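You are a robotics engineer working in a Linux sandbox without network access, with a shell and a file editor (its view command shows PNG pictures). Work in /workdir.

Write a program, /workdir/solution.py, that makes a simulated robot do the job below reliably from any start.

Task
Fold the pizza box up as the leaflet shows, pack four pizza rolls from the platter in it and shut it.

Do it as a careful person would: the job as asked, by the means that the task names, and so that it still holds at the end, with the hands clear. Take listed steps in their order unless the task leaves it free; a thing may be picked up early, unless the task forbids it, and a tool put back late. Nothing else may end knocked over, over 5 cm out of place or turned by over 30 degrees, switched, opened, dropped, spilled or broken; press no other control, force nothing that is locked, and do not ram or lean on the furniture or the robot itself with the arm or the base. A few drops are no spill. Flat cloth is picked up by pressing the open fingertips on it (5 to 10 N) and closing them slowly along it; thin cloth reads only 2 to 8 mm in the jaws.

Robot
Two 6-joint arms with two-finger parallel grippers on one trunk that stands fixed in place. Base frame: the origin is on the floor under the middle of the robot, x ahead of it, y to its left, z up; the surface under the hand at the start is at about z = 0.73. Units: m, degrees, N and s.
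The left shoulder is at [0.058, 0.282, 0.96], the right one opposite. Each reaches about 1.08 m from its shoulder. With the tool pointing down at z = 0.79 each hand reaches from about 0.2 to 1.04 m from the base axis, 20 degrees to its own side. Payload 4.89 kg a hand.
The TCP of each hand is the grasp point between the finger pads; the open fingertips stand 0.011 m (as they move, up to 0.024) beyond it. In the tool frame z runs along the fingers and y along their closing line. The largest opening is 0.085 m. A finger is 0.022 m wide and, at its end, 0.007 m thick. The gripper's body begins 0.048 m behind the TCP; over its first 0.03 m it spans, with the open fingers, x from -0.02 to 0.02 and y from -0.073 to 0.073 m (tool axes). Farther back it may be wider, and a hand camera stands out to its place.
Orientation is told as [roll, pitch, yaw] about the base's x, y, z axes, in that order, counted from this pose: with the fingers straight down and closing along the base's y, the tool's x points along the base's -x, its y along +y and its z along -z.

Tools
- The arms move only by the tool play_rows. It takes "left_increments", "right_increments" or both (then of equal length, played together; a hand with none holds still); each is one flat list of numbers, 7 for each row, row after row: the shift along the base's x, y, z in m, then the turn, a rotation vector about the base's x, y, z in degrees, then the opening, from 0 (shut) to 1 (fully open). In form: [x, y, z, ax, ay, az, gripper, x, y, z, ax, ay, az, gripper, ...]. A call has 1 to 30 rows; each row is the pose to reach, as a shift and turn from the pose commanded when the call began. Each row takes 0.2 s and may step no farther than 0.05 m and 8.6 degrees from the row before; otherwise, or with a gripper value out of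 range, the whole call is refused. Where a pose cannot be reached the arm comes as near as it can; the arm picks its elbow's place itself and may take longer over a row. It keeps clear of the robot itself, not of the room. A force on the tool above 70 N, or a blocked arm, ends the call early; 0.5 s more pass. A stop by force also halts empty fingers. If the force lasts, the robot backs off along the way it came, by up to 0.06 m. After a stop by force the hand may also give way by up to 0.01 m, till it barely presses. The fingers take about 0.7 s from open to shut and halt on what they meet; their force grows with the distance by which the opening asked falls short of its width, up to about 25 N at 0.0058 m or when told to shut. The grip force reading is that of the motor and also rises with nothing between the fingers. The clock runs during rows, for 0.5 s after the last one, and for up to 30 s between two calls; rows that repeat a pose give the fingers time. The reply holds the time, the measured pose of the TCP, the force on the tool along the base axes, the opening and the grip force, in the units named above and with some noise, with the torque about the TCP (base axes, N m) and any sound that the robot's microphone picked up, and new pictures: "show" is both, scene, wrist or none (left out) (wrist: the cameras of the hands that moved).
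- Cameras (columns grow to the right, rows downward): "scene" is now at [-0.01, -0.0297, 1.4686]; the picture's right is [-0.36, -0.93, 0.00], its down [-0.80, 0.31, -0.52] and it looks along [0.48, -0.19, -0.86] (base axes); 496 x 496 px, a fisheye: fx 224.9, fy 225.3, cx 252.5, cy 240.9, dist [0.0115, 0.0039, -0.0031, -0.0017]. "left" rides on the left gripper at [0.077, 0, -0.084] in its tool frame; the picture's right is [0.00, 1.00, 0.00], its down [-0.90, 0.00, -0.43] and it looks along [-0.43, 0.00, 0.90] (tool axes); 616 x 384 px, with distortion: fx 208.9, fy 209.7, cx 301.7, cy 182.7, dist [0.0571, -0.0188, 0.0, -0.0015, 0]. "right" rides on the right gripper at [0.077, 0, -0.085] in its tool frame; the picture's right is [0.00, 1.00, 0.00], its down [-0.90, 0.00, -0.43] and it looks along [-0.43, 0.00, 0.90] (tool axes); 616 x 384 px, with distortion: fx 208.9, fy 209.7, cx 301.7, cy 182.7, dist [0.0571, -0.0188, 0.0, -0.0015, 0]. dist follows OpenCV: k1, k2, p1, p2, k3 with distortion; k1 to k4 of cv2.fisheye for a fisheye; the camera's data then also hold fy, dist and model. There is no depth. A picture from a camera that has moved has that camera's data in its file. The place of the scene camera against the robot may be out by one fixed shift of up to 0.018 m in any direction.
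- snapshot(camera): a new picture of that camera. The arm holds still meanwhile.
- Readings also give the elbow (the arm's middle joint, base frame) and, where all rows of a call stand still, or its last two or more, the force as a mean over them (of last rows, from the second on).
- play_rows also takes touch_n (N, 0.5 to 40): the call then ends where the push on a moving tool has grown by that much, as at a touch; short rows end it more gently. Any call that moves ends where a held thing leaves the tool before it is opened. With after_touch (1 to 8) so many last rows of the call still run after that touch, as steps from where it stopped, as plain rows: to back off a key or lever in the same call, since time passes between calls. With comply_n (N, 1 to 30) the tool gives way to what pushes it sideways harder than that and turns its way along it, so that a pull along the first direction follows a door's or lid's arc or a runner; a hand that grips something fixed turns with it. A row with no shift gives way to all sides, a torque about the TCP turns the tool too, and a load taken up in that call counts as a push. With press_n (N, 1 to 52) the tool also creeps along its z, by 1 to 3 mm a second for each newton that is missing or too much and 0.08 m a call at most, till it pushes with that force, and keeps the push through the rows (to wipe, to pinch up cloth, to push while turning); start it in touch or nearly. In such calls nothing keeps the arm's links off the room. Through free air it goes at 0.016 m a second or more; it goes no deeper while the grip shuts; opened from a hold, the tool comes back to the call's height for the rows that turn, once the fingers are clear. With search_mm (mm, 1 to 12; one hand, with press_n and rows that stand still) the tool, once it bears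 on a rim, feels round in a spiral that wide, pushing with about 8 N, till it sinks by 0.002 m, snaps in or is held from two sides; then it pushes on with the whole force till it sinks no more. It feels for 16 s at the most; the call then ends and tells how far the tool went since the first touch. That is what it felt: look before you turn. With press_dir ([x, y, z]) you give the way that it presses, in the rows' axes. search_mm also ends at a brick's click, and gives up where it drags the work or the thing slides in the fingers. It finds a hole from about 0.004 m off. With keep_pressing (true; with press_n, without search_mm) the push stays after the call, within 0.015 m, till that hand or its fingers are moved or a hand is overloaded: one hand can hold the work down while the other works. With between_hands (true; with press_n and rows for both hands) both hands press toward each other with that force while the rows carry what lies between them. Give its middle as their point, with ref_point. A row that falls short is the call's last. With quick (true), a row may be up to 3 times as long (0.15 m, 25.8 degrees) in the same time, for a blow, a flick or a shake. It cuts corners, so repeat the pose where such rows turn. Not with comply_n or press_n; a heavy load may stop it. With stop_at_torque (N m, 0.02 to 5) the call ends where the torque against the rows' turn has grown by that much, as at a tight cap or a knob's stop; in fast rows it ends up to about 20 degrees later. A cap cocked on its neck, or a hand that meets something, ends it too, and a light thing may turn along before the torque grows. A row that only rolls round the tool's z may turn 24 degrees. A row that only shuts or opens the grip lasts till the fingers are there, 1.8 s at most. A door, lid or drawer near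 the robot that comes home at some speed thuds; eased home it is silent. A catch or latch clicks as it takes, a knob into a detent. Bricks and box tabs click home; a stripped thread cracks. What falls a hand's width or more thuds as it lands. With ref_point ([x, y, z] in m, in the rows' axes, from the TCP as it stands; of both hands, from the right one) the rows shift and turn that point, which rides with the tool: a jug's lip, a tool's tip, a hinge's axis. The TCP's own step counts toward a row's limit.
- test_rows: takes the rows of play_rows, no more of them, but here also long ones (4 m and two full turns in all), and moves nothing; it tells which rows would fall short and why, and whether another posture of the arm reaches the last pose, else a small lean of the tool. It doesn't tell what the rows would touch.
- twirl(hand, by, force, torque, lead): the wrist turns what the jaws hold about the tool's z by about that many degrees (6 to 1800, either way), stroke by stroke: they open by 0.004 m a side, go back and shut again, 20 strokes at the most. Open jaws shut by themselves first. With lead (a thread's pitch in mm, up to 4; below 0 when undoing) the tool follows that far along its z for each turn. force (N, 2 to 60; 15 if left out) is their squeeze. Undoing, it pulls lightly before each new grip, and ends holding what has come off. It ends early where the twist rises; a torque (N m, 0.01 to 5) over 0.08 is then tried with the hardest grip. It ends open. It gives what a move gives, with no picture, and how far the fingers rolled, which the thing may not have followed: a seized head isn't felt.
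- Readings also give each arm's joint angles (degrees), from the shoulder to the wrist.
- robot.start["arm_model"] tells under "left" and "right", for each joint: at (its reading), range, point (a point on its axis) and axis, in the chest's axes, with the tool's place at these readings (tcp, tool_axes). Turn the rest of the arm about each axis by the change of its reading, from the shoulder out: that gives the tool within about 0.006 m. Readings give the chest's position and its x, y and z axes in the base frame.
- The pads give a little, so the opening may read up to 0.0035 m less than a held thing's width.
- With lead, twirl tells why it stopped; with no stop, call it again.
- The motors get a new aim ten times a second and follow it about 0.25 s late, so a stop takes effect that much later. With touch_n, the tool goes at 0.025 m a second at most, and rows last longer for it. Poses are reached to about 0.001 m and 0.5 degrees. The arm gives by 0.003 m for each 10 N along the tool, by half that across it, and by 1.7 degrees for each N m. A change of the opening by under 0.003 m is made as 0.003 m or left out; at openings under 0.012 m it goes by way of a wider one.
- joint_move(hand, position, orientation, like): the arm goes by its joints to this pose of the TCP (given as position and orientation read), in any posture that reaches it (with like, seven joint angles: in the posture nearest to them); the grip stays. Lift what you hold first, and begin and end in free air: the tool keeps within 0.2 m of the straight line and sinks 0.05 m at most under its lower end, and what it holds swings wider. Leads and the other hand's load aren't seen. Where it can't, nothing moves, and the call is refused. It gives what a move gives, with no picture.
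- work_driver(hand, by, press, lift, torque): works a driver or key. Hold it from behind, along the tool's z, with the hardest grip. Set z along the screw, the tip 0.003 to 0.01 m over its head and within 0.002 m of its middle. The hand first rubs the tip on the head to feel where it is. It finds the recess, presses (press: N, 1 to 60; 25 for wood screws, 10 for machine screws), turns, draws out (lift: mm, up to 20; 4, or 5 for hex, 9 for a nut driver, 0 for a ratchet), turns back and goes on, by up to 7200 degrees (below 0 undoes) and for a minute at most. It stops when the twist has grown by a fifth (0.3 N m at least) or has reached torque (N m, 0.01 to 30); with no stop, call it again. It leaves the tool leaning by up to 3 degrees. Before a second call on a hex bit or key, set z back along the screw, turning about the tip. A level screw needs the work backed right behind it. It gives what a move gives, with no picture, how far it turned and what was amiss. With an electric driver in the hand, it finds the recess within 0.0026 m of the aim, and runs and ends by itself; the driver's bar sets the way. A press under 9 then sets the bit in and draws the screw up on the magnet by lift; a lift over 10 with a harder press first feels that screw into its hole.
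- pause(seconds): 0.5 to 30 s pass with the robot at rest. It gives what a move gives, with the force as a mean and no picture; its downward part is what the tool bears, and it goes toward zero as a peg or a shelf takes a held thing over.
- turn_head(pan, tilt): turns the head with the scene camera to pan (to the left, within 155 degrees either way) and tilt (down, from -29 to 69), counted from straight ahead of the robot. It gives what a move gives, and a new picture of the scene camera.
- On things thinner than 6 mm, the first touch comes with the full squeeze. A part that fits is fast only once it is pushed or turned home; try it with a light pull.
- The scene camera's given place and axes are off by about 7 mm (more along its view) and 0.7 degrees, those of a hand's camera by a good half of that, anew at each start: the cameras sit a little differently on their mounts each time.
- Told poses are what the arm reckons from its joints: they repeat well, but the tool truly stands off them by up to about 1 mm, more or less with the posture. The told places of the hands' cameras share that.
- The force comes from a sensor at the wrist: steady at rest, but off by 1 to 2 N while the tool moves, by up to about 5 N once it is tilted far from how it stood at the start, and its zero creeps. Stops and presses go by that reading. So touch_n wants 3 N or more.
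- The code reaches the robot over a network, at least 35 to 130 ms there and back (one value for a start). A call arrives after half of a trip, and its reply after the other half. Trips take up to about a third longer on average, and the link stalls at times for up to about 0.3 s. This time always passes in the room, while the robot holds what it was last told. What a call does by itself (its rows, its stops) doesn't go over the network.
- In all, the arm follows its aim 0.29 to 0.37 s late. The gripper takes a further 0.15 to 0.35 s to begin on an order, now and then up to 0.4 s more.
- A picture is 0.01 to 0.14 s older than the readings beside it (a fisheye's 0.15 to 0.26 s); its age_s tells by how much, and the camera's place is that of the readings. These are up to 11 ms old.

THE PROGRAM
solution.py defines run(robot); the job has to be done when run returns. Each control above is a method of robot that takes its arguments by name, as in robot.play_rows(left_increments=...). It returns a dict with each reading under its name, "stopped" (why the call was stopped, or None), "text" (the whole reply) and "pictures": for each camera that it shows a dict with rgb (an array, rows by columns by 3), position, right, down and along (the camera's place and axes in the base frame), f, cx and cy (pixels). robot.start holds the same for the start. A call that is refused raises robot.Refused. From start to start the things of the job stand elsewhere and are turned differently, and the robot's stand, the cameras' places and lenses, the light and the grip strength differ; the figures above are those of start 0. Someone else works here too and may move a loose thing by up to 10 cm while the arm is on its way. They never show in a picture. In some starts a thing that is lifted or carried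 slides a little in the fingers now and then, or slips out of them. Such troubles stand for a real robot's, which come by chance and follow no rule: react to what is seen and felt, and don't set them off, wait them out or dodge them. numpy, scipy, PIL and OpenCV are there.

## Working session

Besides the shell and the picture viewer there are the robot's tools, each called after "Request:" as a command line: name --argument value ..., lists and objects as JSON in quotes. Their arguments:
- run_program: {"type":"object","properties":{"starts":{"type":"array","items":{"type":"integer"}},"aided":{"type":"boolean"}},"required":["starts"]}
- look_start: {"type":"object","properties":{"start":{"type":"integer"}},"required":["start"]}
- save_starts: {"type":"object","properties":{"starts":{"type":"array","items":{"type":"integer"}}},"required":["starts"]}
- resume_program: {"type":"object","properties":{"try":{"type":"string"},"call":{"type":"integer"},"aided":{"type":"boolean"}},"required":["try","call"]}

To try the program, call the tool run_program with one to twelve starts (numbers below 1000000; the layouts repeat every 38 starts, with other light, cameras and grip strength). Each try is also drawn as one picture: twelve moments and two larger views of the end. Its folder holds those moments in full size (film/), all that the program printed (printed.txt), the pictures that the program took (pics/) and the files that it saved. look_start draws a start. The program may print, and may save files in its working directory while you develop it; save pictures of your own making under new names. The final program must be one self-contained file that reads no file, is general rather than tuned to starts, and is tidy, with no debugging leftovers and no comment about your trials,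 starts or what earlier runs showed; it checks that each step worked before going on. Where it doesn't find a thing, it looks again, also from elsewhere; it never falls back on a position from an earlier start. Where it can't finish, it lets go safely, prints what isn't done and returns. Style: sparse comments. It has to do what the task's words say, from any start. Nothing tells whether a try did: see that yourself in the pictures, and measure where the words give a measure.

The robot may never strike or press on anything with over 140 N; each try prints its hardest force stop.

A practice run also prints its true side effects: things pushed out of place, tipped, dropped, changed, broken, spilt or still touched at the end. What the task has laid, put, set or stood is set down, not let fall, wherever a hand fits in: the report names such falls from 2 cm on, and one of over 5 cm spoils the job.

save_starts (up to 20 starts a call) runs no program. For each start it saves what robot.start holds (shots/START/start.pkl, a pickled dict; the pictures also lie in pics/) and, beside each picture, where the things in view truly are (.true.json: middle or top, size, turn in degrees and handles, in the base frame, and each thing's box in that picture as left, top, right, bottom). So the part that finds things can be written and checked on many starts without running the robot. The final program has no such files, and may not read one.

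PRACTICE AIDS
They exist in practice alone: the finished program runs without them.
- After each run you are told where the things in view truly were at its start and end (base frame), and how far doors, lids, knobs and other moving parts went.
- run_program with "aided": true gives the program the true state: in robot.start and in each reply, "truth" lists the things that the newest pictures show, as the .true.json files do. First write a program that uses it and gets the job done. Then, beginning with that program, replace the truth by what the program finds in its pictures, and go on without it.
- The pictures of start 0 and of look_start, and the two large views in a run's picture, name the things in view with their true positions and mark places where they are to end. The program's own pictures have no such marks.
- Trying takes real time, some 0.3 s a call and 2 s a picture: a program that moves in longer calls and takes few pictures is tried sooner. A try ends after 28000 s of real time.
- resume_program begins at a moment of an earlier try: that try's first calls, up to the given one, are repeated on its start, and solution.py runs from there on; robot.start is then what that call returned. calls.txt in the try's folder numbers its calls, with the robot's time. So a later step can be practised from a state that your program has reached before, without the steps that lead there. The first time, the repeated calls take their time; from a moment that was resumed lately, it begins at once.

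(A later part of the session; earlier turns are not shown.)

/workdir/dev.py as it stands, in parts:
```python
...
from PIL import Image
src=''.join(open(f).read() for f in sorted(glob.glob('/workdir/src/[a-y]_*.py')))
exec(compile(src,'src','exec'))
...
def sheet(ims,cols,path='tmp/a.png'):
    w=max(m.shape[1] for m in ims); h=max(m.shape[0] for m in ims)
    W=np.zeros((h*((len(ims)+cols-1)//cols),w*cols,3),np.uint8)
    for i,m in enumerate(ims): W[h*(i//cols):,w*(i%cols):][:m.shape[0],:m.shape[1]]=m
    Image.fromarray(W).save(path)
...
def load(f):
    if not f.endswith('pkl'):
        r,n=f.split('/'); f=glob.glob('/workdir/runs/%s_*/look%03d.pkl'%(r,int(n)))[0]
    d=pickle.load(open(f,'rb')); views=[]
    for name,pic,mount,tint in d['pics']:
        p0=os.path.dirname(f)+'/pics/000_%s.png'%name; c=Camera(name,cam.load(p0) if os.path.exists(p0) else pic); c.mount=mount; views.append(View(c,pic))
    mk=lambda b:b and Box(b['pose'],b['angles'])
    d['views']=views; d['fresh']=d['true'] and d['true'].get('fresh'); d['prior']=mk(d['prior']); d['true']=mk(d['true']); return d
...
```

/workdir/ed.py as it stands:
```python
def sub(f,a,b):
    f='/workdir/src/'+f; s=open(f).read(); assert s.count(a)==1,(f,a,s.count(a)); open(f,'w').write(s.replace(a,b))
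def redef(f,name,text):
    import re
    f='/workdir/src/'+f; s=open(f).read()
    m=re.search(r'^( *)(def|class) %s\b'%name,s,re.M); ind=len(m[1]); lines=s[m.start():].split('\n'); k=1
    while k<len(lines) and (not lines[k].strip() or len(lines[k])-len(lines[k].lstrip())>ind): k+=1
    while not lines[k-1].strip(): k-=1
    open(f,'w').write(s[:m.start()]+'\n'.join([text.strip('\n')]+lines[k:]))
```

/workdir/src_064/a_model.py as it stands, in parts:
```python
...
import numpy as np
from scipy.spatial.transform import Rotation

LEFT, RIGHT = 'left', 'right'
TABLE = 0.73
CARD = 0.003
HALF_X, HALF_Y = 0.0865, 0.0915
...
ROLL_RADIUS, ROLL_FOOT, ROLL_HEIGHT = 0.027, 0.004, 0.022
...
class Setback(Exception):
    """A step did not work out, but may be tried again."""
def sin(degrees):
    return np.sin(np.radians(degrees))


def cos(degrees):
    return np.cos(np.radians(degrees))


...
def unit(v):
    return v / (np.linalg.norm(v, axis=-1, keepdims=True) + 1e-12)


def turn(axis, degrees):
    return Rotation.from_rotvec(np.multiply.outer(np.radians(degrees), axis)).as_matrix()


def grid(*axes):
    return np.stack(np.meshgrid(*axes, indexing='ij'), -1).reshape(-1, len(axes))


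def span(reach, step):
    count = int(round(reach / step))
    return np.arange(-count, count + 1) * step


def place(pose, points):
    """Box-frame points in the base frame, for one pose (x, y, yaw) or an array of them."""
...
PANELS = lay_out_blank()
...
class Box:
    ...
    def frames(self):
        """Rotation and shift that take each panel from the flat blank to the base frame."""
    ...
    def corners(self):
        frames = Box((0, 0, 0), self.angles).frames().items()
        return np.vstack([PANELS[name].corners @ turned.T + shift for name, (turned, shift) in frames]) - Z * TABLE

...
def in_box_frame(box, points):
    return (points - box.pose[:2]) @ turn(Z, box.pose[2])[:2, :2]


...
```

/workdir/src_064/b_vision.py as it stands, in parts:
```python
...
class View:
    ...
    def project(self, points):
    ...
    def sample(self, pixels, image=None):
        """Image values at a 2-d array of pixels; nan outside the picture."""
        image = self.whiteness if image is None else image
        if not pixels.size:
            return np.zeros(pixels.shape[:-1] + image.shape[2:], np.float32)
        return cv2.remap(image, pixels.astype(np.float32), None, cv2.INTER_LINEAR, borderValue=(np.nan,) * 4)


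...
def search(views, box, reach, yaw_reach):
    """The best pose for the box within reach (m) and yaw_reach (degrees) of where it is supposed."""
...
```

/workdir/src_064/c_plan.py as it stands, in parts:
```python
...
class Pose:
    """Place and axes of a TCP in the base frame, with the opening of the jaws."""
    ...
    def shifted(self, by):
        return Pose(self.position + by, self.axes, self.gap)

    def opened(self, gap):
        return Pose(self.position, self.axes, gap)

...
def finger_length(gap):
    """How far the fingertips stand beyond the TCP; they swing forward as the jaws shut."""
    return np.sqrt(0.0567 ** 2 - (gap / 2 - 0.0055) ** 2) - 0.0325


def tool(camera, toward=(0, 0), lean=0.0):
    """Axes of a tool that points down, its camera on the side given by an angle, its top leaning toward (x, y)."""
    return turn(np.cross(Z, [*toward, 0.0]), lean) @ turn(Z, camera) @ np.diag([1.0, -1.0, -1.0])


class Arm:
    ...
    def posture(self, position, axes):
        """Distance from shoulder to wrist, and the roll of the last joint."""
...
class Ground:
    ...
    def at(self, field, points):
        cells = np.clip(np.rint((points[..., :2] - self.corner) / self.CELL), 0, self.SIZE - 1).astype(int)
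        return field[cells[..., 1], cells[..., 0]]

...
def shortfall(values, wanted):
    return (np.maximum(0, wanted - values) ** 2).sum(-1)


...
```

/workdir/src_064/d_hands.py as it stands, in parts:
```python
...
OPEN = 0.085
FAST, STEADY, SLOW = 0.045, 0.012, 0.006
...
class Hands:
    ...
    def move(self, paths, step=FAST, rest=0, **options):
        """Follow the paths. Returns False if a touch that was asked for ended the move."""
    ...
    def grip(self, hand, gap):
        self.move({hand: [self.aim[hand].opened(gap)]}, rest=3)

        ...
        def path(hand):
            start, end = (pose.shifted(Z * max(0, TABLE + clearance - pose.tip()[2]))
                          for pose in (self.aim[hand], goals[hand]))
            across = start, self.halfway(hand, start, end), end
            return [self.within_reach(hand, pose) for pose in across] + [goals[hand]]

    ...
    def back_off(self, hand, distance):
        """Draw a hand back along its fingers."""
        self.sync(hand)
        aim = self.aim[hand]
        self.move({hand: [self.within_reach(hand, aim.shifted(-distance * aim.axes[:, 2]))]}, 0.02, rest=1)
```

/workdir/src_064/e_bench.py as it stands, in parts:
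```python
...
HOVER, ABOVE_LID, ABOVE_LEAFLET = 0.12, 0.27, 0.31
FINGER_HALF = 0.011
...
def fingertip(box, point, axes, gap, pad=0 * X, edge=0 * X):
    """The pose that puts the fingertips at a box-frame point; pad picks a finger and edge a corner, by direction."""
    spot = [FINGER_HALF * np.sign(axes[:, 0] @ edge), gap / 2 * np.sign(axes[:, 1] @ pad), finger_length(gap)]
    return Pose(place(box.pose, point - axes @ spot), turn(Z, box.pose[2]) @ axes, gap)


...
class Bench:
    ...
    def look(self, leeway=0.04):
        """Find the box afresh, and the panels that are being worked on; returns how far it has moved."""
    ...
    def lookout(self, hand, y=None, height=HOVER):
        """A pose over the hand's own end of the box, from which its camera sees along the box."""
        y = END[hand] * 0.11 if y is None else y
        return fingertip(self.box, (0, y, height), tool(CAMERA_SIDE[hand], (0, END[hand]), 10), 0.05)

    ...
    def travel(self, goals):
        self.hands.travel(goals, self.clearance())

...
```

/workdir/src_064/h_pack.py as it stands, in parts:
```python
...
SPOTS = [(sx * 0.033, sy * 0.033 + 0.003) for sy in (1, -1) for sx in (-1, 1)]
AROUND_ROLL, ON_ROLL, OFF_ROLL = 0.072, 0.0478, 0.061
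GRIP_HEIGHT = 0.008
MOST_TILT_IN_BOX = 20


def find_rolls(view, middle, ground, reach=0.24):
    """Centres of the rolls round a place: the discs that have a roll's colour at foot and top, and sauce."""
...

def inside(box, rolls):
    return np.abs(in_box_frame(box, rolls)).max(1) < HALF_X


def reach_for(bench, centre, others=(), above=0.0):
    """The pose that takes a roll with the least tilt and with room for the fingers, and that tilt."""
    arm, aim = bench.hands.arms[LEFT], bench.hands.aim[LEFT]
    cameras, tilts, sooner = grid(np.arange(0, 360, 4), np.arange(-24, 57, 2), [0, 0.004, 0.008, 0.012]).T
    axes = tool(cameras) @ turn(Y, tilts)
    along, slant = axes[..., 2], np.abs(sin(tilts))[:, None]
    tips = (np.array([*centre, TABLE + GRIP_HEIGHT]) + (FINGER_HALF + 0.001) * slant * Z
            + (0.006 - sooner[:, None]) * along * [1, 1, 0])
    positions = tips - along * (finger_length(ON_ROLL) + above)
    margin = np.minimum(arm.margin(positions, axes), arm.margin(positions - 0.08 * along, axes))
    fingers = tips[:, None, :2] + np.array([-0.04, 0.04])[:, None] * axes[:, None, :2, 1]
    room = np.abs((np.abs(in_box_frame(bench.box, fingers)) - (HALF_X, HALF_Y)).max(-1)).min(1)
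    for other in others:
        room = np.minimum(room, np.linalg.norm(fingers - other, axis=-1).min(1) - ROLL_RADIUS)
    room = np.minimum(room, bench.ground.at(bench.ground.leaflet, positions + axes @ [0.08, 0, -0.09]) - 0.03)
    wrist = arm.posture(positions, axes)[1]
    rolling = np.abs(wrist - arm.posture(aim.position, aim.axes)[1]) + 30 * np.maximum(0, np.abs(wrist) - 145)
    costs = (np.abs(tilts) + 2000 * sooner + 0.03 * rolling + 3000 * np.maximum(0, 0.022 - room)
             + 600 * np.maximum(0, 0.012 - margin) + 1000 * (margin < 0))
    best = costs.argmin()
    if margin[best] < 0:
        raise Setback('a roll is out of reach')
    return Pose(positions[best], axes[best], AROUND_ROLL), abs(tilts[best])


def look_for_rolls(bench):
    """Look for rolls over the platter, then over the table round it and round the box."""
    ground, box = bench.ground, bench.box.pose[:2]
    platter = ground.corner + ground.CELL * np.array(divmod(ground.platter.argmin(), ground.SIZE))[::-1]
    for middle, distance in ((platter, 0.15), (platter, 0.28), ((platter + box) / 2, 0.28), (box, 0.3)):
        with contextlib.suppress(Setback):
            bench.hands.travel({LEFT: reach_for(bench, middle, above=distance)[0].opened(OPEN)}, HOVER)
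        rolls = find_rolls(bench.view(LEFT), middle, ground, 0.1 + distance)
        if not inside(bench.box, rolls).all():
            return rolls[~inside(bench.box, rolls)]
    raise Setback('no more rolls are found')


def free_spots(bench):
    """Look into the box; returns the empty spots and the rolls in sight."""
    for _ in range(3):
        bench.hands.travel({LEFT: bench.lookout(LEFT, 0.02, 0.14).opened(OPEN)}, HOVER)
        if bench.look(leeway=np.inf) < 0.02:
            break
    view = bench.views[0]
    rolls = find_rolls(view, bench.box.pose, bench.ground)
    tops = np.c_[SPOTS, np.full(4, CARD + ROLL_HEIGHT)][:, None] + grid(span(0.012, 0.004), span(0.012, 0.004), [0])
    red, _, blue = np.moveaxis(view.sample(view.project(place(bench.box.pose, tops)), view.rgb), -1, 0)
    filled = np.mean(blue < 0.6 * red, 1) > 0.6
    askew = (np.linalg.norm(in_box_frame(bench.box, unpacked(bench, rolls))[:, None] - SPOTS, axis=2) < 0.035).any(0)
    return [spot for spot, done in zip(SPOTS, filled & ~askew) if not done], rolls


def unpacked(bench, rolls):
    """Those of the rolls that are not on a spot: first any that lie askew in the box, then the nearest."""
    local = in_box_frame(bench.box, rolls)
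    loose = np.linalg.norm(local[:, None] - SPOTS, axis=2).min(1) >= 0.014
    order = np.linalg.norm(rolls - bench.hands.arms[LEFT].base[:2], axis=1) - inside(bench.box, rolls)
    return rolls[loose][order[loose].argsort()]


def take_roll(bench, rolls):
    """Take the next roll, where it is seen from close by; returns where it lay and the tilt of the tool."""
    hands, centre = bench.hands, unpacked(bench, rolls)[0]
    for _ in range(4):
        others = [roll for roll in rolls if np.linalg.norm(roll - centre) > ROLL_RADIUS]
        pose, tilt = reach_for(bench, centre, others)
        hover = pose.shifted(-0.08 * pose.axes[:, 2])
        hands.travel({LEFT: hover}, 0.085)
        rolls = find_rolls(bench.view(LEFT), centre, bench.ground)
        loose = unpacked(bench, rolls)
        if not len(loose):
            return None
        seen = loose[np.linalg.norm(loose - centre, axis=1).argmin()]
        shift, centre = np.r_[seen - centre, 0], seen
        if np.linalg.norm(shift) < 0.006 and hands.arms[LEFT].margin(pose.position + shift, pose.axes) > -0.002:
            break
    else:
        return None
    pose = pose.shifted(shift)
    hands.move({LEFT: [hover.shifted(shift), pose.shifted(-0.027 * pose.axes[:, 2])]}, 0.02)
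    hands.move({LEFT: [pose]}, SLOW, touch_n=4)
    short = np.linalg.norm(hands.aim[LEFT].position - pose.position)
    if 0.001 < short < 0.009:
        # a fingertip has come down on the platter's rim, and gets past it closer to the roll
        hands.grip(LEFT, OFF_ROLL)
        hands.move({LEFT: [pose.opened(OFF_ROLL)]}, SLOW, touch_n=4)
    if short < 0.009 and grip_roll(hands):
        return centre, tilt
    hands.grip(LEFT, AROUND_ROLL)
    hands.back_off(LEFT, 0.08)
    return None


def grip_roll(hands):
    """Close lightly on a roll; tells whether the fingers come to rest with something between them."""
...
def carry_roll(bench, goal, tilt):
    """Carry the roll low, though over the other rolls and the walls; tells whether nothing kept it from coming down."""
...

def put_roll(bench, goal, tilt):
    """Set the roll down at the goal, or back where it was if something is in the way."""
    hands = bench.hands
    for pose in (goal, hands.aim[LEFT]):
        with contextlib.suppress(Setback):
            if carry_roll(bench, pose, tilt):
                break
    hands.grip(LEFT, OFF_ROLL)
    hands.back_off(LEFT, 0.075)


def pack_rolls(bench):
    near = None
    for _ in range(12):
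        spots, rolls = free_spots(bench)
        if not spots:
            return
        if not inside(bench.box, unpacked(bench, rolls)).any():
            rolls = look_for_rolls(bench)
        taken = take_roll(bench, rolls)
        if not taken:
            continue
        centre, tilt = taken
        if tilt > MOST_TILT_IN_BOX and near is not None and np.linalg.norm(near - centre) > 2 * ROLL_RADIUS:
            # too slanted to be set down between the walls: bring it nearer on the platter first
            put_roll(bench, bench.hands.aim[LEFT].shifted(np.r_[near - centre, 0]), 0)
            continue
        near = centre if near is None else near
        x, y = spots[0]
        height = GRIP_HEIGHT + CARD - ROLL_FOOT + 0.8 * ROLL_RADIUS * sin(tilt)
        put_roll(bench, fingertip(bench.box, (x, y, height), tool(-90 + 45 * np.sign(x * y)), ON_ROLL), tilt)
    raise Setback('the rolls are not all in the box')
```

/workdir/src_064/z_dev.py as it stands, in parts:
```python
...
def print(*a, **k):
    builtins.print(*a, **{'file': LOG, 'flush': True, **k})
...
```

```bash
cd /workdir && export OMP_NUM_THREADS=1 && cat > tmp/e.py <<'E'
import sys; sys.path.insert(0,'/workdir')
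from ed import *
f='h_pack.py'
sub(f,"MOST_TILT_IN_BOX = 20\n","MOST_TILT_IN_BOX = 20\nSWING = 54, -36\n")
sub(f,'''def inside(box, rolls):
    return np.abs(in_box_frame(box, rolls)).max(1) < HALF_X
''','''def upside_down(view, centre):
    """Whether a roll shows its plain underside, whose hue only shades smoothly, instead of its spiral."""
    cells = grid(span(1, 0.07), span(1, 0.07))
    cells = cells[np.linalg.norm(cells, axis=1) < 1]
    face = np.insert(centre + 0.014 * cells, 2, TABLE + ROLL_FOOT + ROLL_HEIGHT - 0.003, 1)
    red, green, _ = view.sample(view.project(face)[None], view.rgb)[0].T + 0.05 * view.level
    hue, shading = np.log(green / red), np.polynomial.polynomial.polyvander2d(*cells.T, (3, 3))
    return np.median(np.abs(hue - shading @ (np.linalg.pinv(shading) @ hue))) < 0.019


def inside(box, rolls):
    return np.abs(in_box_frame(box, rolls)).max(1) < HALF_X


def unpacked(bench, view, rolls):
    """Those of the rolls that are not upright on a spot: first any that lie in the box, then the nearest."""
    loose = np.linalg.norm(in_box_frame(bench.box, rolls)[:, None] - SPOTS, axis=2).min(1) >= 0.014
    loose |= np.array([upside_down(view, roll) for roll in rolls], bool)
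    order = np.linalg.norm(rolls - bench.hands.arms[LEFT].base[:2], axis=1) - inside(bench.box, rolls)
    return rolls[loose][order[loose].argsort()]


def roll_grip(centre, axes, height=GRIP_HEIGHT, depth=0.006):
    """The place of the TCP that has the pads on a lying roll, higher and further past it the more the tool tilts."""
    along, slant = axes[..., 2], np.abs(axes[..., 2:, 0])
    tips = np.array([*centre, TABLE + height]) + (FINGER_HALF + 0.001) * slant * Z + depth * along * [1, 1, 0]
    return tips - along * finger_length(ON_ROLL)


def tilt_of(pose):
    return np.degrees(np.arcsin(pose.axes[2, 0]))
''')
s=open('/workdir/src/'+f).read()
a=s.rindex('def unpacked(bench, rolls):'); b=s.index('def take_roll')
open('/workdir/src/'+f,'w').write(s[:a]+s[b:])
redef(f,'reach_for','''
def reach_for(bench, centre, others=(), above=0.0):
    """The pose that takes a roll with the least tilt and with room for the fingers."""
    arm, aim = bench.hands.arms[LEFT], bench.hands.aim[LEFT]
    cameras, tilts, sooner = grid(np.arange(0, 360, 4), np.arange(-24, 57, 2), [0, 0.004, 0.008, 0.012]).T
    axes = tool(cameras) @ turn(Y, tilts)
    along, grips = axes[..., 2], roll_grip(centre, axes, depth=0.006 - sooner[:, None])
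    tips, positions = grips + along * finger_length(ON_ROLL), grips - along * above
    margin = np.minimum(arm.margin(positions, axes), arm.margin(positions - 0.08 * along, axes))
    fingers = tips[:, None, :2] + np.array([-0.04, 0.04])[:, None] * axes[:, None, :2, 1]
    room = np.abs((np.abs(in_box_frame(bench.box, fingers)) - (HALF_X, HALF_Y)).max(-1)).min(1)
    for other in others:
        room = np.minimum(room, np.linalg.norm(fingers - other, axis=-1).min(1) - ROLL_RADIUS)
    room = np.minimum(room, bench.ground.at(bench.ground.leaflet, positions + axes @ [0.08, 0, -0.09]) - 0.03)
    wrist = arm.posture(positions, axes)[1]
    rolling = np.abs(wrist - arm.posture(aim.position, aim.axes)[1]) + 30 * np.maximum(0, np.abs(wrist) - 145)
    costs = (np.abs(tilts) + 2000 * sooner + 0.03 * rolling + 3000 * np.maximum(0, 0.022 - room)
             + 600 * np.maximum(0, 0.012 - margin) + 1000 * (margin < 0))
    best = costs.argmin()
    if margin[best] < 0:
        raise Setback('a roll is out of reach')
    return Pose(positions[best], axes[best], AROUND_ROLL)
''')
redef(f,'look_for_rolls','''
def look_for_rolls(bench):
    """Look for rolls over the platter, then over the table round it and round the box."""
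    ground, box = bench.ground, bench.box.pose[:2]
    platter = ground.corner + ground.CELL * np.array(divmod(ground.platter.argmin(), ground.SIZE))[::-1]
    for middle, distance in ((platter, 0.15), (platter, 0.28), ((platter + box) / 2, 0.28), (box, 0.3)):
        with contextlib.suppress(Setback):
            bench.hands.travel({LEFT: reach_for(bench, middle, above=distance).opened(OPEN)}, HOVER)
        view = bench.view(LEFT)
        rolls = find_rolls(view, middle, ground, 0.1 + distance)
        if not inside(bench.box, rolls).all():
            return unpacked(bench, view, rolls[~inside(bench.box, rolls)])
    raise Setback('no more rolls are found')
''')
redef(f,'free_spots','''
def free_spots(bench):
    """Look into the box; returns the empty spots, the rolls in sight and those of them that are not packed."""
    for _ in range(3):
        bench.hands.travel({LEFT: bench.lookout(LEFT, 0.02, 0.14).opened(OPEN)}, HOVER)
        if bench.look(leeway=np.inf) < 0.02:
            break
    view = bench.views[0]
    rolls = find_rolls(view, bench.box.pose, bench.ground)
    loose = unpacked(bench, view, rolls)
    tops = np.c_[SPOTS, np.full(4, CARD + ROLL_HEIGHT)][:, None] + grid(span(0.012, 0.004), span(0.012, 0.004), [0])
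    red, _, blue = np.moveaxis(view.sample(view.project(place(bench.box.pose, tops)), view.rgb), -1, 0)
    filled = np.mean(blue < 0.6 * red, 1) > 0.6
    amiss = (np.linalg.norm(in_box_frame(bench.box, loose)[:, None] - SPOTS, axis=2) < 0.035).any(0)
    return [spot for spot, done in zip(SPOTS, filled & ~amiss) if not done], rolls, loose
''')
sub(f,'''def take_roll(bench, rolls):
    """Take the next roll, where it is seen from close by; returns where it lay and the tilt of the tool."""
    hands, centre = bench.hands, unpacked(bench, rolls)[0]
''','''def take_roll(bench, centre, rolls):
    """Take a roll, where it is seen from close by; returns where it lay and whether it is upside down."""
    hands = bench.hands
''')
sub(f,"pose, tilt = reach_for(bench, centre, others)","pose = reach_for(bench, centre, others)")
sub(f,'''        rolls = find_rolls(bench.view(LEFT), centre, bench.ground)
        loose = unpacked(bench, rolls)
''','''        view = bench.view(LEFT)
        rolls = find_rolls(view, centre, bench.ground)
        loose = unpacked(bench, view, rolls)
''')
sub(f,"        return centre, tilt\n","        return centre, upside_down(view, centre)\n")
redef(f,'put_roll','''
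def put_roll(bench, goal, tilt):
    """Set the roll down at the goal, or back where it was if something is in the way; tells whether at the goal."""
    hands = bench.hands
    for pose in (goal, hands.aim[LEFT]):
        with contextlib.suppress(Setback):
            if carry_roll(bench, pose, tilt):
                break
    hands.grip(LEFT, OFF_ROLL)
    hands.back_off(LEFT, 0.075)
    return pose is goal


def place_to_swing(bench):
    """A place on the table, and a heading of the tool, at which the hand has room to swing over a roll."""
    ground, box, arm, aim = bench.ground, bench.box, bench.hands.arms[LEFT], bench.hands.aim[LEFT]
    x, y, cameras = grid(span(0.4, 0.02), np.arange(-0.5, 0, 0.02), np.arange(0, 360, 15)).T
    spots, upright = place(box.pose, np.c_[x, y, 0 * x]), tool(cameras)
    swept = spots[:, None, :2] + span(0.24, 0.04)[:, None] * upright[:, None, :2, 0]
    beside = np.maximum(0, np.abs(in_box_frame(box, swept) - (0, 0.09)) - (0.1, 0.18))
    margins = np.stack([arm.margin(spots + 0.04 * Z, upright @ turn(Y, tilt)) for tilt in (0, *SWING)], 1)
    lack = (shortfall(np.linalg.norm(beside, axis=2), 0.1) + shortfall(ground.at(ground.leaflet, swept), 0.13)
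            + shortfall(ground.at(ground.platter, swept[:, 3:-3]), 0.06)
            + 9 * shortfall(ground.at(ground.table, spots[:, None]), 0.07) + 9 * shortfall(margins, 0.05))
    rolling = np.abs(arm.posture(spots, upright)[1] - arm.posture(aim.position, aim.axes)[1])
    best = np.argmin(1000 * lack + np.linalg.norm(spots - aim.position, axis=1) + 0.001 * rolling)
    if lack[best] > 0.04 ** 2:
        raise Setback('there is no room to turn a roll over')
    return spots[best, :2], upright[best]


def turn_over(bench):
    """Right the held roll on the table, in two quarter turns between which it stands on its rim."""
    hands, tilt = bench.hands, tilt_of(bench.hands.aim[LEFT])
    spot, upright = place_to_swing(bench)
    middle = np.array([*spot, TABLE + ROLL_HEIGHT / 2])

    def lying(angle):
        axes = upright @ turn(Y, angle)
        return Pose(roll_grip(spot, axes, GRIP_HEIGHT - ROLL_FOOT, 0.01), axes, ON_ROLL)

    def standing(pose, angle):
        quarter = turn(pose.axes[:, 1], angle)
        return Pose(middle + quarter @ (pose.position - middle) + 0.014 * Z, quarter @ pose.axes, ON_ROLL)

    if not put_roll(bench, lying(tilt), abs(tilt)):
        return
    first, last = map(lying, SWING)
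    hands.move({LEFT: [first.shifted(-0.05 * first.axes[:, 2]).opened(AROUND_ROLL)]}, 0.02, rest=1)
    if hands.move({LEFT: [first.opened(AROUND_ROLL)]}, SLOW, touch_n=4):
        for start, end in ((first, standing(first, -90)), (standing(last, 90), last)):
            hands.move({LEFT: [start.opened(hands.aim[LEFT].gap)]}, STEADY, rest=1)
            if grip_roll(hands):
                hands.move({LEFT: [start.shifted(0.028 * Z), end.shifted(0.028 * Z)]}, STEADY, rest=1)
                hands.move({LEFT: [end]}, SLOW, touch_n=3)
            hands.grip(LEFT, OFF_ROLL)
    hands.back_off(LEFT, 0.075)
''')
redef(f,'pack_rolls','''
def pack_rolls(bench):
    near = None
    for _ in range(12):
        spots, rolls, loose = free_spots(bench)
        if not spots:
            return
        if not inside(bench.box, loose).any():
            rolls = loose = look_for_rolls(bench)
        taken = take_roll(bench, loose[0], rolls)
        if not taken:
            continue
        (centre, upturned), tilt = taken, abs(tilt_of(bench.hands.aim[LEFT]))
        if upturned:
            turn_over(bench)
        elif tilt > MOST_TILT_IN_BOX and near is not None and np.linalg.norm(near - centre) > 2 * ROLL_RADIUS:
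            # too slanted to be set down between the walls: bring it nearer on the platter first
            put_roll(bench, bench.hands.aim[LEFT].shifted(np.r_[near - centre, 0]), 0)
        else:
            near = centre if near is None else near
            x, y = spots[0]
            height = GRIP_HEIGHT + CARD - ROLL_FOOT + 0.8 * ROLL_RADIUS * sin(tilt)
            put_roll(bench, fingertip(bench.box, (x, y, height), tool(-90 + 45 * np.sign(x * y)), ON_ROLL), tilt)
    raise Setback('the rolls are not all in the box')
''')
E
python3 tmp/e.py && grep -n "reach_for\|unpacked\|tilt_of" src/*.py | grep -v h_pack; cat > t37.py <<'E'
from dev import *
import dev,types,re
mk=lambda C,d:(lambda o:(o.__dict__.update(d),o)[1])(C.__new__(C))
S={}
for f in sorted(glob.glob('runs/0[56]*/state14.pkl')):
    if f[5:8]>='059': S[int(re.search(r'start(\d+)',f)[1])%38]=f
tiles=[]
print(np.degrees(np.arcsin((tool(30)@turn(Y,40))[2,0])))
for n,f in sorted(S.items()):
    st=pickle.load(open(f,'rb')); b=types.SimpleNamespace(); b.ground=g=mk(Ground,st['ground']); b.box=mk(Box,st['box'])
    b.hands=types.SimpleNamespace(arms={h:mk(Arm,d) for h,d in st['arms'].items()},aim={h:mk(Pose,d) for h,d in st['aim'].items()})
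    b.hands.aim[LEFT]=fingertip(b.box,(0,-.15,.01),tool(-90),.05)
    px=lambda p:np.int32((np.asarray(p)[...,:2]-g.corner)/g.CELL)
    im=np.zeros((300,300,3),np.uint8); im[g.table>0]=(170,130,70); im[g.platter<0]=(60,90,200); im[g.leaflet<0]=255
    cv2.fillConvexPoly(im,cv2.convexHull(px(place(b.box.pose,b.box.corners()))),(200,200,200))
    cv2.circle(im,tuple(map(int,px(b.hands.aim[RIGHT].position))),4,(0,255,0),-1); cv2.circle(im,tuple(map(int,px(b.hands.arms[LEFT].base))),6,(255,0,255),-1)
    try:
        s,u=place_to_swing(b); cv2.line(im,tuple(map(int,px(s-.24*u[:2,0]))),tuple(map(int,px(s+.24*u[:2,0]))),(255,0,0),2); cv2.circle(im,tuple(map(int,px(s))),5,(255,255,0),-1)
    except Setback: print(n,'NO ROOM')
    im=np.ascontiguousarray(im.transpose(1,0,2)[::-1,::-1][30:270,20:260]); cv2.putText(im,str(n),(3,18),0,.6,(255,255,0),2); tiles.append(im)
print(sorted(S),b.hands.arms[LEFT].hand); sheet(tiles,7)
E
python3 t37.py
```

```text
40.00000000000001
2 NO ROOM
8 NO ROOM
11 NO ROOM
13 NO ROOM
16 NO ROOM
17 NO ROOM
18 NO ROOM
21 NO ROOM
23 NO ROOM
25 NO ROOM
29 NO ROOM
31 NO ROOM
35 NO ROOM
37 NO ROOM
[0, 1, 2, 3, 4, 5, 6, 7, 8, 9, 10, 11, 12, 13, 14, 15, 16, 17, 18, 19, 20, 21, 22, 23, 24, 25, 26, 27, 28, 29, 30, 31, 32, 33, 34, 35, 36, 37] 0.24200195
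```

View /workdir/tmp/a.png

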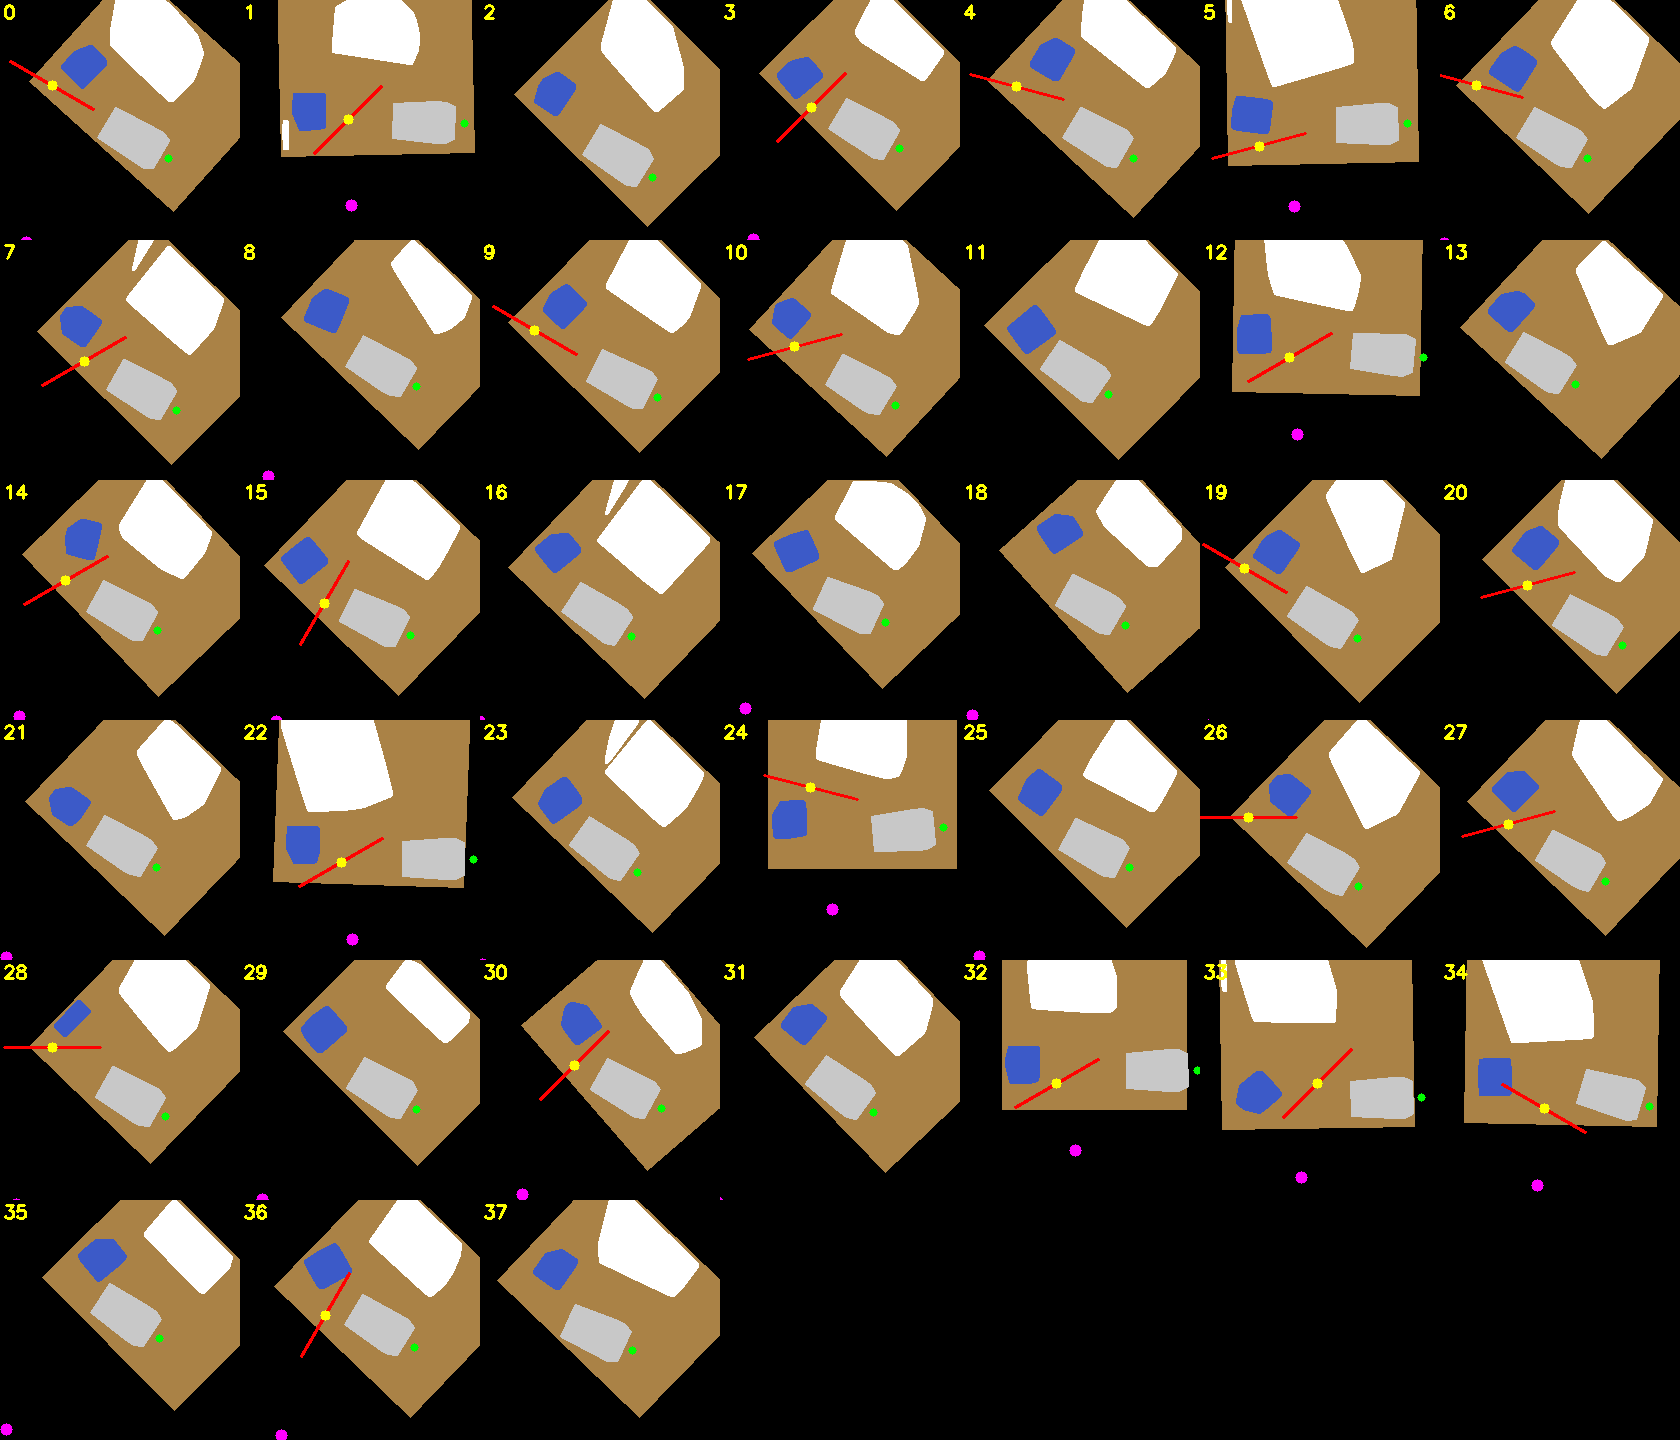

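```bash
cd /workdir && export OMP_NUM_THREADS=1 && cat > tmp/e.py <<'E'
import sys; sys.path.insert(0,'/workdir')
from ed import *
sub('a_model.py',"from scipy.spatial.transform import Rotation","from scipy.spatial import cKDTree\nfrom scipy.spatial.transform import Rotation")
redef('a_model.py','posture','''
    def wrist_frame(self, position, axes):
        """The last joint as seen from the base, the way in which the arm heads, and that of its last link."""
        along = axes[..., 2]
        centre = position - self.hand * along - self.base
        radius = np.maximum(np.hypot(centre[..., 0], centre[..., 1]), abs(self.offset))
        heading = np.arctan2(centre[..., 1], centre[..., 0]) + np.arcsin(self.offset / radius)
        ahead = np.stack([np.cos(heading), np.sin(heading), 0 * heading], -1)
        return centre, ahead, unit(np.cross(along, np.cross(Z, ahead)))

    def posture(self, position, axes):
        """Distance from shoulder to wrist, and the roll of the last joint."""
        centre, ahead, link = self.wrist_frame(position, axes)
        wrist = centre - self.wrist * link
        roll = np.degrees(np.arctan2((link * axes[..., 1]).sum(-1), -(link * axes[..., 0]).sum(-1)))
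        return np.hypot((wrist * ahead).sum(-1), wrist[..., 2]), roll

    def balls(self, position, axes):
        """Centres and radii of balls that cover the open hand, its camera and the wrist."""
        centre, ahead, link = self.wrist_frame(position, axes)
        wrist = self.base + centre - self.wrist * link
        hand = [(0, 0.035, 0), (0, -0.035, 0), (0, 0.05, -0.055), (0, -0.05, -0.055), (0.08, 0, -0.085),
                (-0.03, 0, -0.08), (0, 0, -0.13), (0, 0, -self.hand)]
        centres = [position + axes @ part for part in hand] + [wrist, wrist + self.offset * np.cross(Z, ahead)]
        return np.stack(centres, -2), np.array([0.015, 0.015, 0.025, 0.025, 0.03, 0.03, 0.045, 0.07, 0.07, 0.07])
''')
redef('h_pack.py','place_to_swing','''
def place_to_swing(bench):
    """A place on the table, and the axes of an upright tool, at which the hand has room to swing over a roll."""
    ground, box, arm, aim = bench.ground, bench.box, bench.hands.arms[LEFT], bench.hands.aim[LEFT]
    x, y, cameras = grid(span(0.3, 0.02), np.arange(-0.44, 0.05, 0.02), np.arange(0, 360, 15)).T
    spots, upright = place(box.pose, np.c_[x, y, 0 * x]), tool(cameras)
    card = cKDTree(np.vstack([PANELS[name].face @ turned.T + shift for name, (turned, shift) in box.frames().items()]))
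    lack = 4 * shortfall(ground.at(ground.table, spots[:, None]), 0.07)
    for tilt in np.linspace(*SWING, 4):
        axes = upright @ turn(Y, tilt)
        positions = spots + 0.012 * Z - 0.015 * axes[..., 2]
        balls, radii = arm.balls(positions, axes)
        heights = balls[..., 2] - TABLE
        platter = np.hypot(np.maximum(0, ground.at(ground.platter, balls)), np.maximum(0, heights - 0.03))
        room = np.min([platter, ground.at(ground.leaflet, balls) - 0.01, card.query(balls, distance_upper_bound=0.1)[0],
                       np.where(radii > 0.05, heights, 1)], 0) - radii
        lack += shortfall(room, 0.03) + 2 * shortfall(arm.margin(positions, axes)[:, None], 0.04)
    rolling = np.abs(arm.posture(spots, upright)[1] - arm.posture(aim.position, aim.axes)[1])
    best = np.argmin(1000 * lack + np.linalg.norm(spots - aim.position, axis=1) + 0.001 * rolling)
    bench.lack = lack[best]
    if lack[best] > 0.025 ** 2:
        raise Setback('there is no room to turn a roll over')
    return spots[best, :2], upright[best]
''')
E
python3 tmp/e.py; python3 - <<'E'
import re
s=open('t37.py').read()
s=s.replace("s,u=place_to_swing(b); ","t0=__import__('time').time(); s,u=place_to_swing(b); print(n,'%.0f'%(1000*b.lack**.5),end=' | '); cv2.circle(im,tuple(map(int,px(s+.24*u[:2,0]*.6))),4,(0,255,255),-1); ").replace("print(n,'NO ROOM')","print(n,'NO ROOM %.0f'%(1000*b.lack**.5),end=' | ')")
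s+='''
print(__import__('time').time()-t0)
st=pickle.load(open(S[13],'rb')); a=b.hands.arms[LEFT]; m=st['model']['left']; P=np.array(m['point'])
a=mk(Arm,st['arms']['left']); print(P+[0,0,.96], a.offset, a.wrist); print(a.balls(np.array(m['tcp'])+[0,0,.96],np.array(m['tool_axes']).T)[0][-3:])
'''
open('t37.py','w').write(s)
E
python3 t37.py
```

```text
40.00000000000001Traceback (most recent call last):
  File "/workdir/tmp/e.py", line 4, in <module>
    redef('a_model.py','posture','''
    ~~~~~^^^^^^^^^^^^^^^^^^^^^^^^^^^
        def wrist_frame(self, position, axes):
        ^^^^^^^^^^^^^^^^^^^^^^^^^^^^^^^^^^^^^^
    ...<22 lines>...
            return np.stack(centres, -2), np.array([0.015, 0.015, 0.025, 0.025, 0.03, 0.03, 0.045, 0.07, 0.07, 0.07])
            ^^^^^^^^^^^^^^^^^^^^^^^^^^^^^^^^^^^^^^^^^^^^^^^^^^^^^^^^^^^^^^^^^^^^^^^^^^^^^^^^^^^^^^^^^^^^^^^^^^^^^^^^^
    ''')
    ^^^^
  File "/workdir/ed.py", line 6, in redef
    m=re.search(r'^( *)(def|class) %s\b'%name,s,re.M); ind=len(m[1]); lines=s[m.start():].split('\n'); k=1
                                                               ~^^^
TypeError: 'NoneType' object is not subscriptable
Traceback (most recent call last):
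  File "/workdir/t37.py", line 18, in <module>
    t0=__import__('time').time(); s,u=place_to_swing(b); print(n,'%.0f'%(1000*b.lack**.5),end=' | '); cv2.circle(im,tuple(map(int,px(s+.24*u[:2,0]*.6))),4,(0,255,255),-1); cv2.line(im,tuple(map(int,px(s-.24*u[:2,0]))),tuple(map(int,px(s+.24*u[:2,0]))),(255,0,0),2); cv2.circle(im,tuple(map(int,px(s))),5,(255,255,0),-1)
                                                                              ^^^^^^
AttributeError: 'types.SimpleNamespace' object has no attribute 'lack'
```

View /workdir/tmp/a.png

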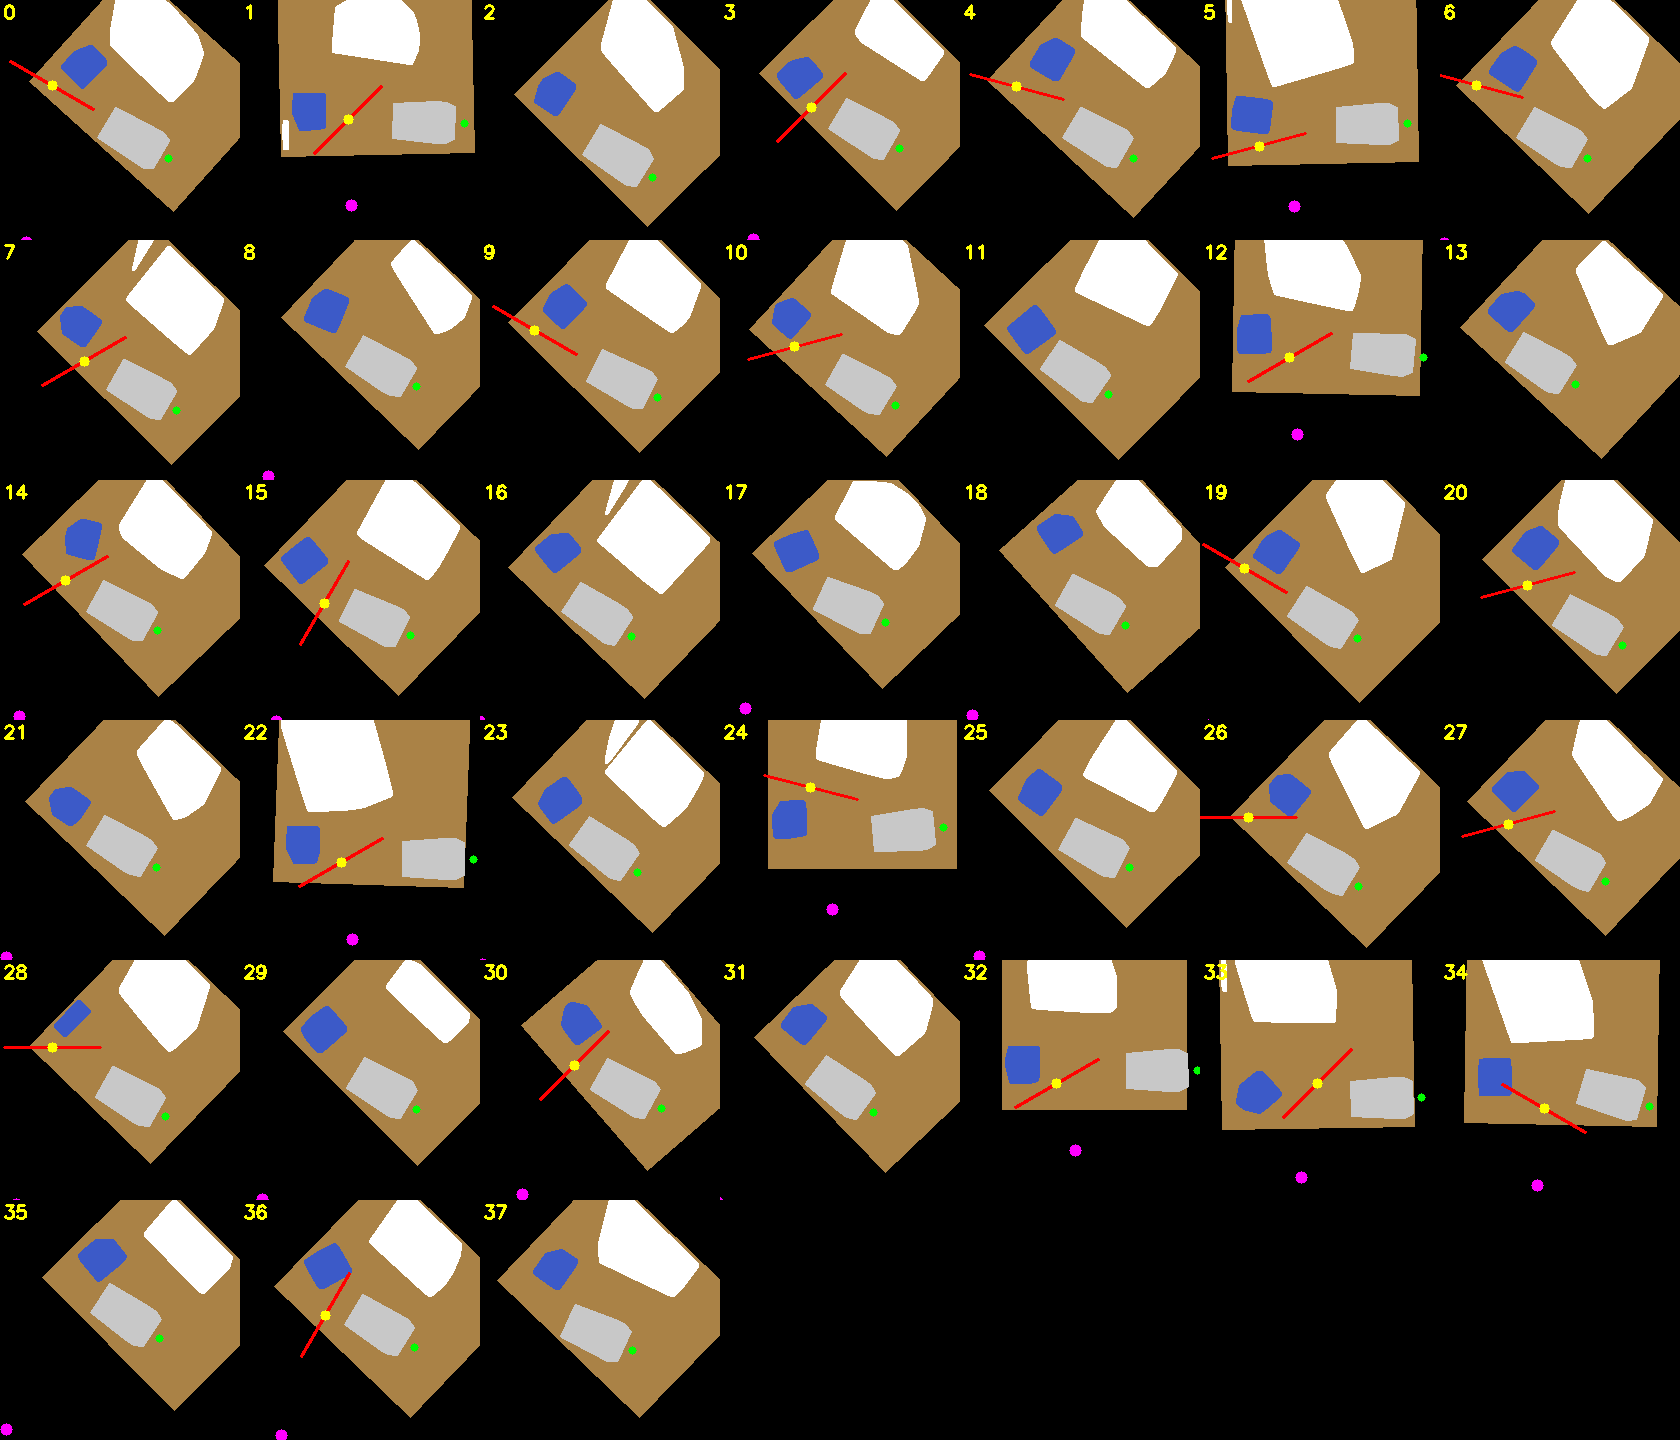

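```bash
cd /workdir && export OMP_NUM_THREADS=1 && sed -i "/^sub('a_model.py'/d; s/redef('a_model.py'/redef('c_plan.py'/" tmp/e.py && python3 tmp/e.py && grep -n cKDTree src/a_model.py && python3 t37.py
```

```text
12:from scipy.spatial import cKDTree
40.00000000000001
0 3 | 1 2 | 2 24 | 3 14 | 4 3 | 5 0 | 6 4 | 7 10 | 8 22 | 9 0 | 10 3 | 11 NO ROOM 53 | 12 1 | 13 15 | 14 3 | 15 0 | 16 17 | 17 NO ROOM 27 | 18 3 | 19 6 | 20 3 | 21 NO ROOM 56 | 22 3 | 23 NO ROOM 51 | 24 0 | 25 NO ROOM 36 | 26 0 | 27 9 | 28 3 | 29 NO ROOM 39 | 30 13 | 31 22 | 32 3 | 33 3 | 34 3 | 35 4 | 36 2 | 37 11 | [0, 1, 2, 3, 4, 5, 6, 7, 8, 9, 10, 11, 12, 13, 14, 15, 16, 17, 18, 19, 20, 21, 22, 23, 24, 25, 26, 27, 28, 29, 30, 31, 32, 33, 34, 35, 36, 37] 0.24200195
0.643176794052124
[[0.06   0.42   0.96  ]
 [0.028  0.2858 0.96  ]
 [0.028  0.2858 0.96  ]
 [0.1643 0.388  1.3708]
 [0.5374 0.2991 1.2899]
 [0.508  0.1756 1.2899]
 [0.6055 0.1524 1.1901]] 0.13395072 0.1000113243587945
[[0.6052 0.1524 1.2901]
 [0.5079 0.1756 1.2899]
 [0.539  0.3059 1.2899]]
```

```bash
cd /workdir && export OMP_NUM_THREADS=1 && cat > tmp/e.py <<'E'
import sys; sys.path.insert(0,'/workdir')
from ed import *
redef('h_pack.py','place_to_swing','''
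def place_to_swing(bench):
    """A place on the table, and the axes of an upright tool, at which the hand has room to swing over a roll."""
    ground, box, arm, aim = bench.ground, bench.box, bench.hands.arms[LEFT], bench.hands.aim[LEFT]
    x, y, cameras = grid(span(0.3, 0.015), np.arange(-0.44, 0.05, 0.015), np.arange(0, 360, 10)).T
    spots, upright = place(box.pose, np.c_[x, y, 0 * x]), tool(cameras)
    card = cKDTree(np.vstack([PANELS[name].face @ turned.T + shift for name, (turned, shift) in box.frames().items()]))
    room = np.minimum(0.03, ground.at(ground.table, spots) - 0.035)
    for tilt in np.linspace(*SWING, 4):
        axes = upright @ turn(Y, tilt)
        positions = spots + 0.012 * Z - 0.015 * axes[..., 2]
        balls, radii = arm.balls(positions, axes)
        heights = balls[..., 2] - TABLE
        gaps = [np.hypot(np.maximum(0, ground.at(ground.platter, balls)), np.maximum(0, heights - 0.03)),
                ground.at(ground.leaflet, balls), card.query(balls, distance_upper_bound=0.1)[0],
                np.where(radii > 0.05, heights, np.inf)]
        room = np.min([room, (np.min(gaps, 0) - radii).min(1), 1.5 * arm.margin(positions, axes)], 0)
    rolling = np.abs(arm.posture(spots, upright)[1] - arm.posture(aim.position, aim.axes)[1])
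    best = np.argmax(100 * room - np.linalg.norm(spots - aim.position, axis=1) - 0.001 * rolling)
    bench.lack = room[best]
    if room[best] < 0.004:
        raise Setback('there is no room to turn a roll over')
    return spots[best, :2], upright[best]
''')
E
python3 tmp/e.py; sed -i 's/b.lack\*\*.5/b.lack/g; s/^st=pickle.load(open(S\[13.*//; s/^a=mk(Arm.*//; s/\[30:270,20:260\]/[40:240,40:240]/; s/sheet(tiles,7)/sheet(tiles,8)/' t37.py; python3 t37.py
```

```text
40.00000000000001
0 30 | 1 30 | 2 25 | 3 26 | 4 30 | 5 30 | 6 29 | 7 30 | 8 16 | 9 30 | 10 30 | 11 NO ROOM 0 | 12 30 | 13 27 | 14 30 | 15 30 | 16 25 | 17 18 | 18 30 | 19 30 | 20 30 | 21 5 | 22 30 | 23 NO ROOM -1 | 24 30 | 25 15 | 26 30 | 27 30 | 28 30 | 29 19 | 30 30 | 31 21 | 32 30 | 33 30 | 34 30 | 35 30 | 36 30 | 37 30 | [0, 1, 2, 3, 4, 5, 6, 7, 8, 9, 10, 11, 12, 13, 14, 15, 16, 17, 18, 19, 20, 21, 22, 23, 24, 25, 26, 27, 28, 29, 30, 31, 32, 33, 34, 35, 36, 37] 0.24200195
1.3529739379882812
```

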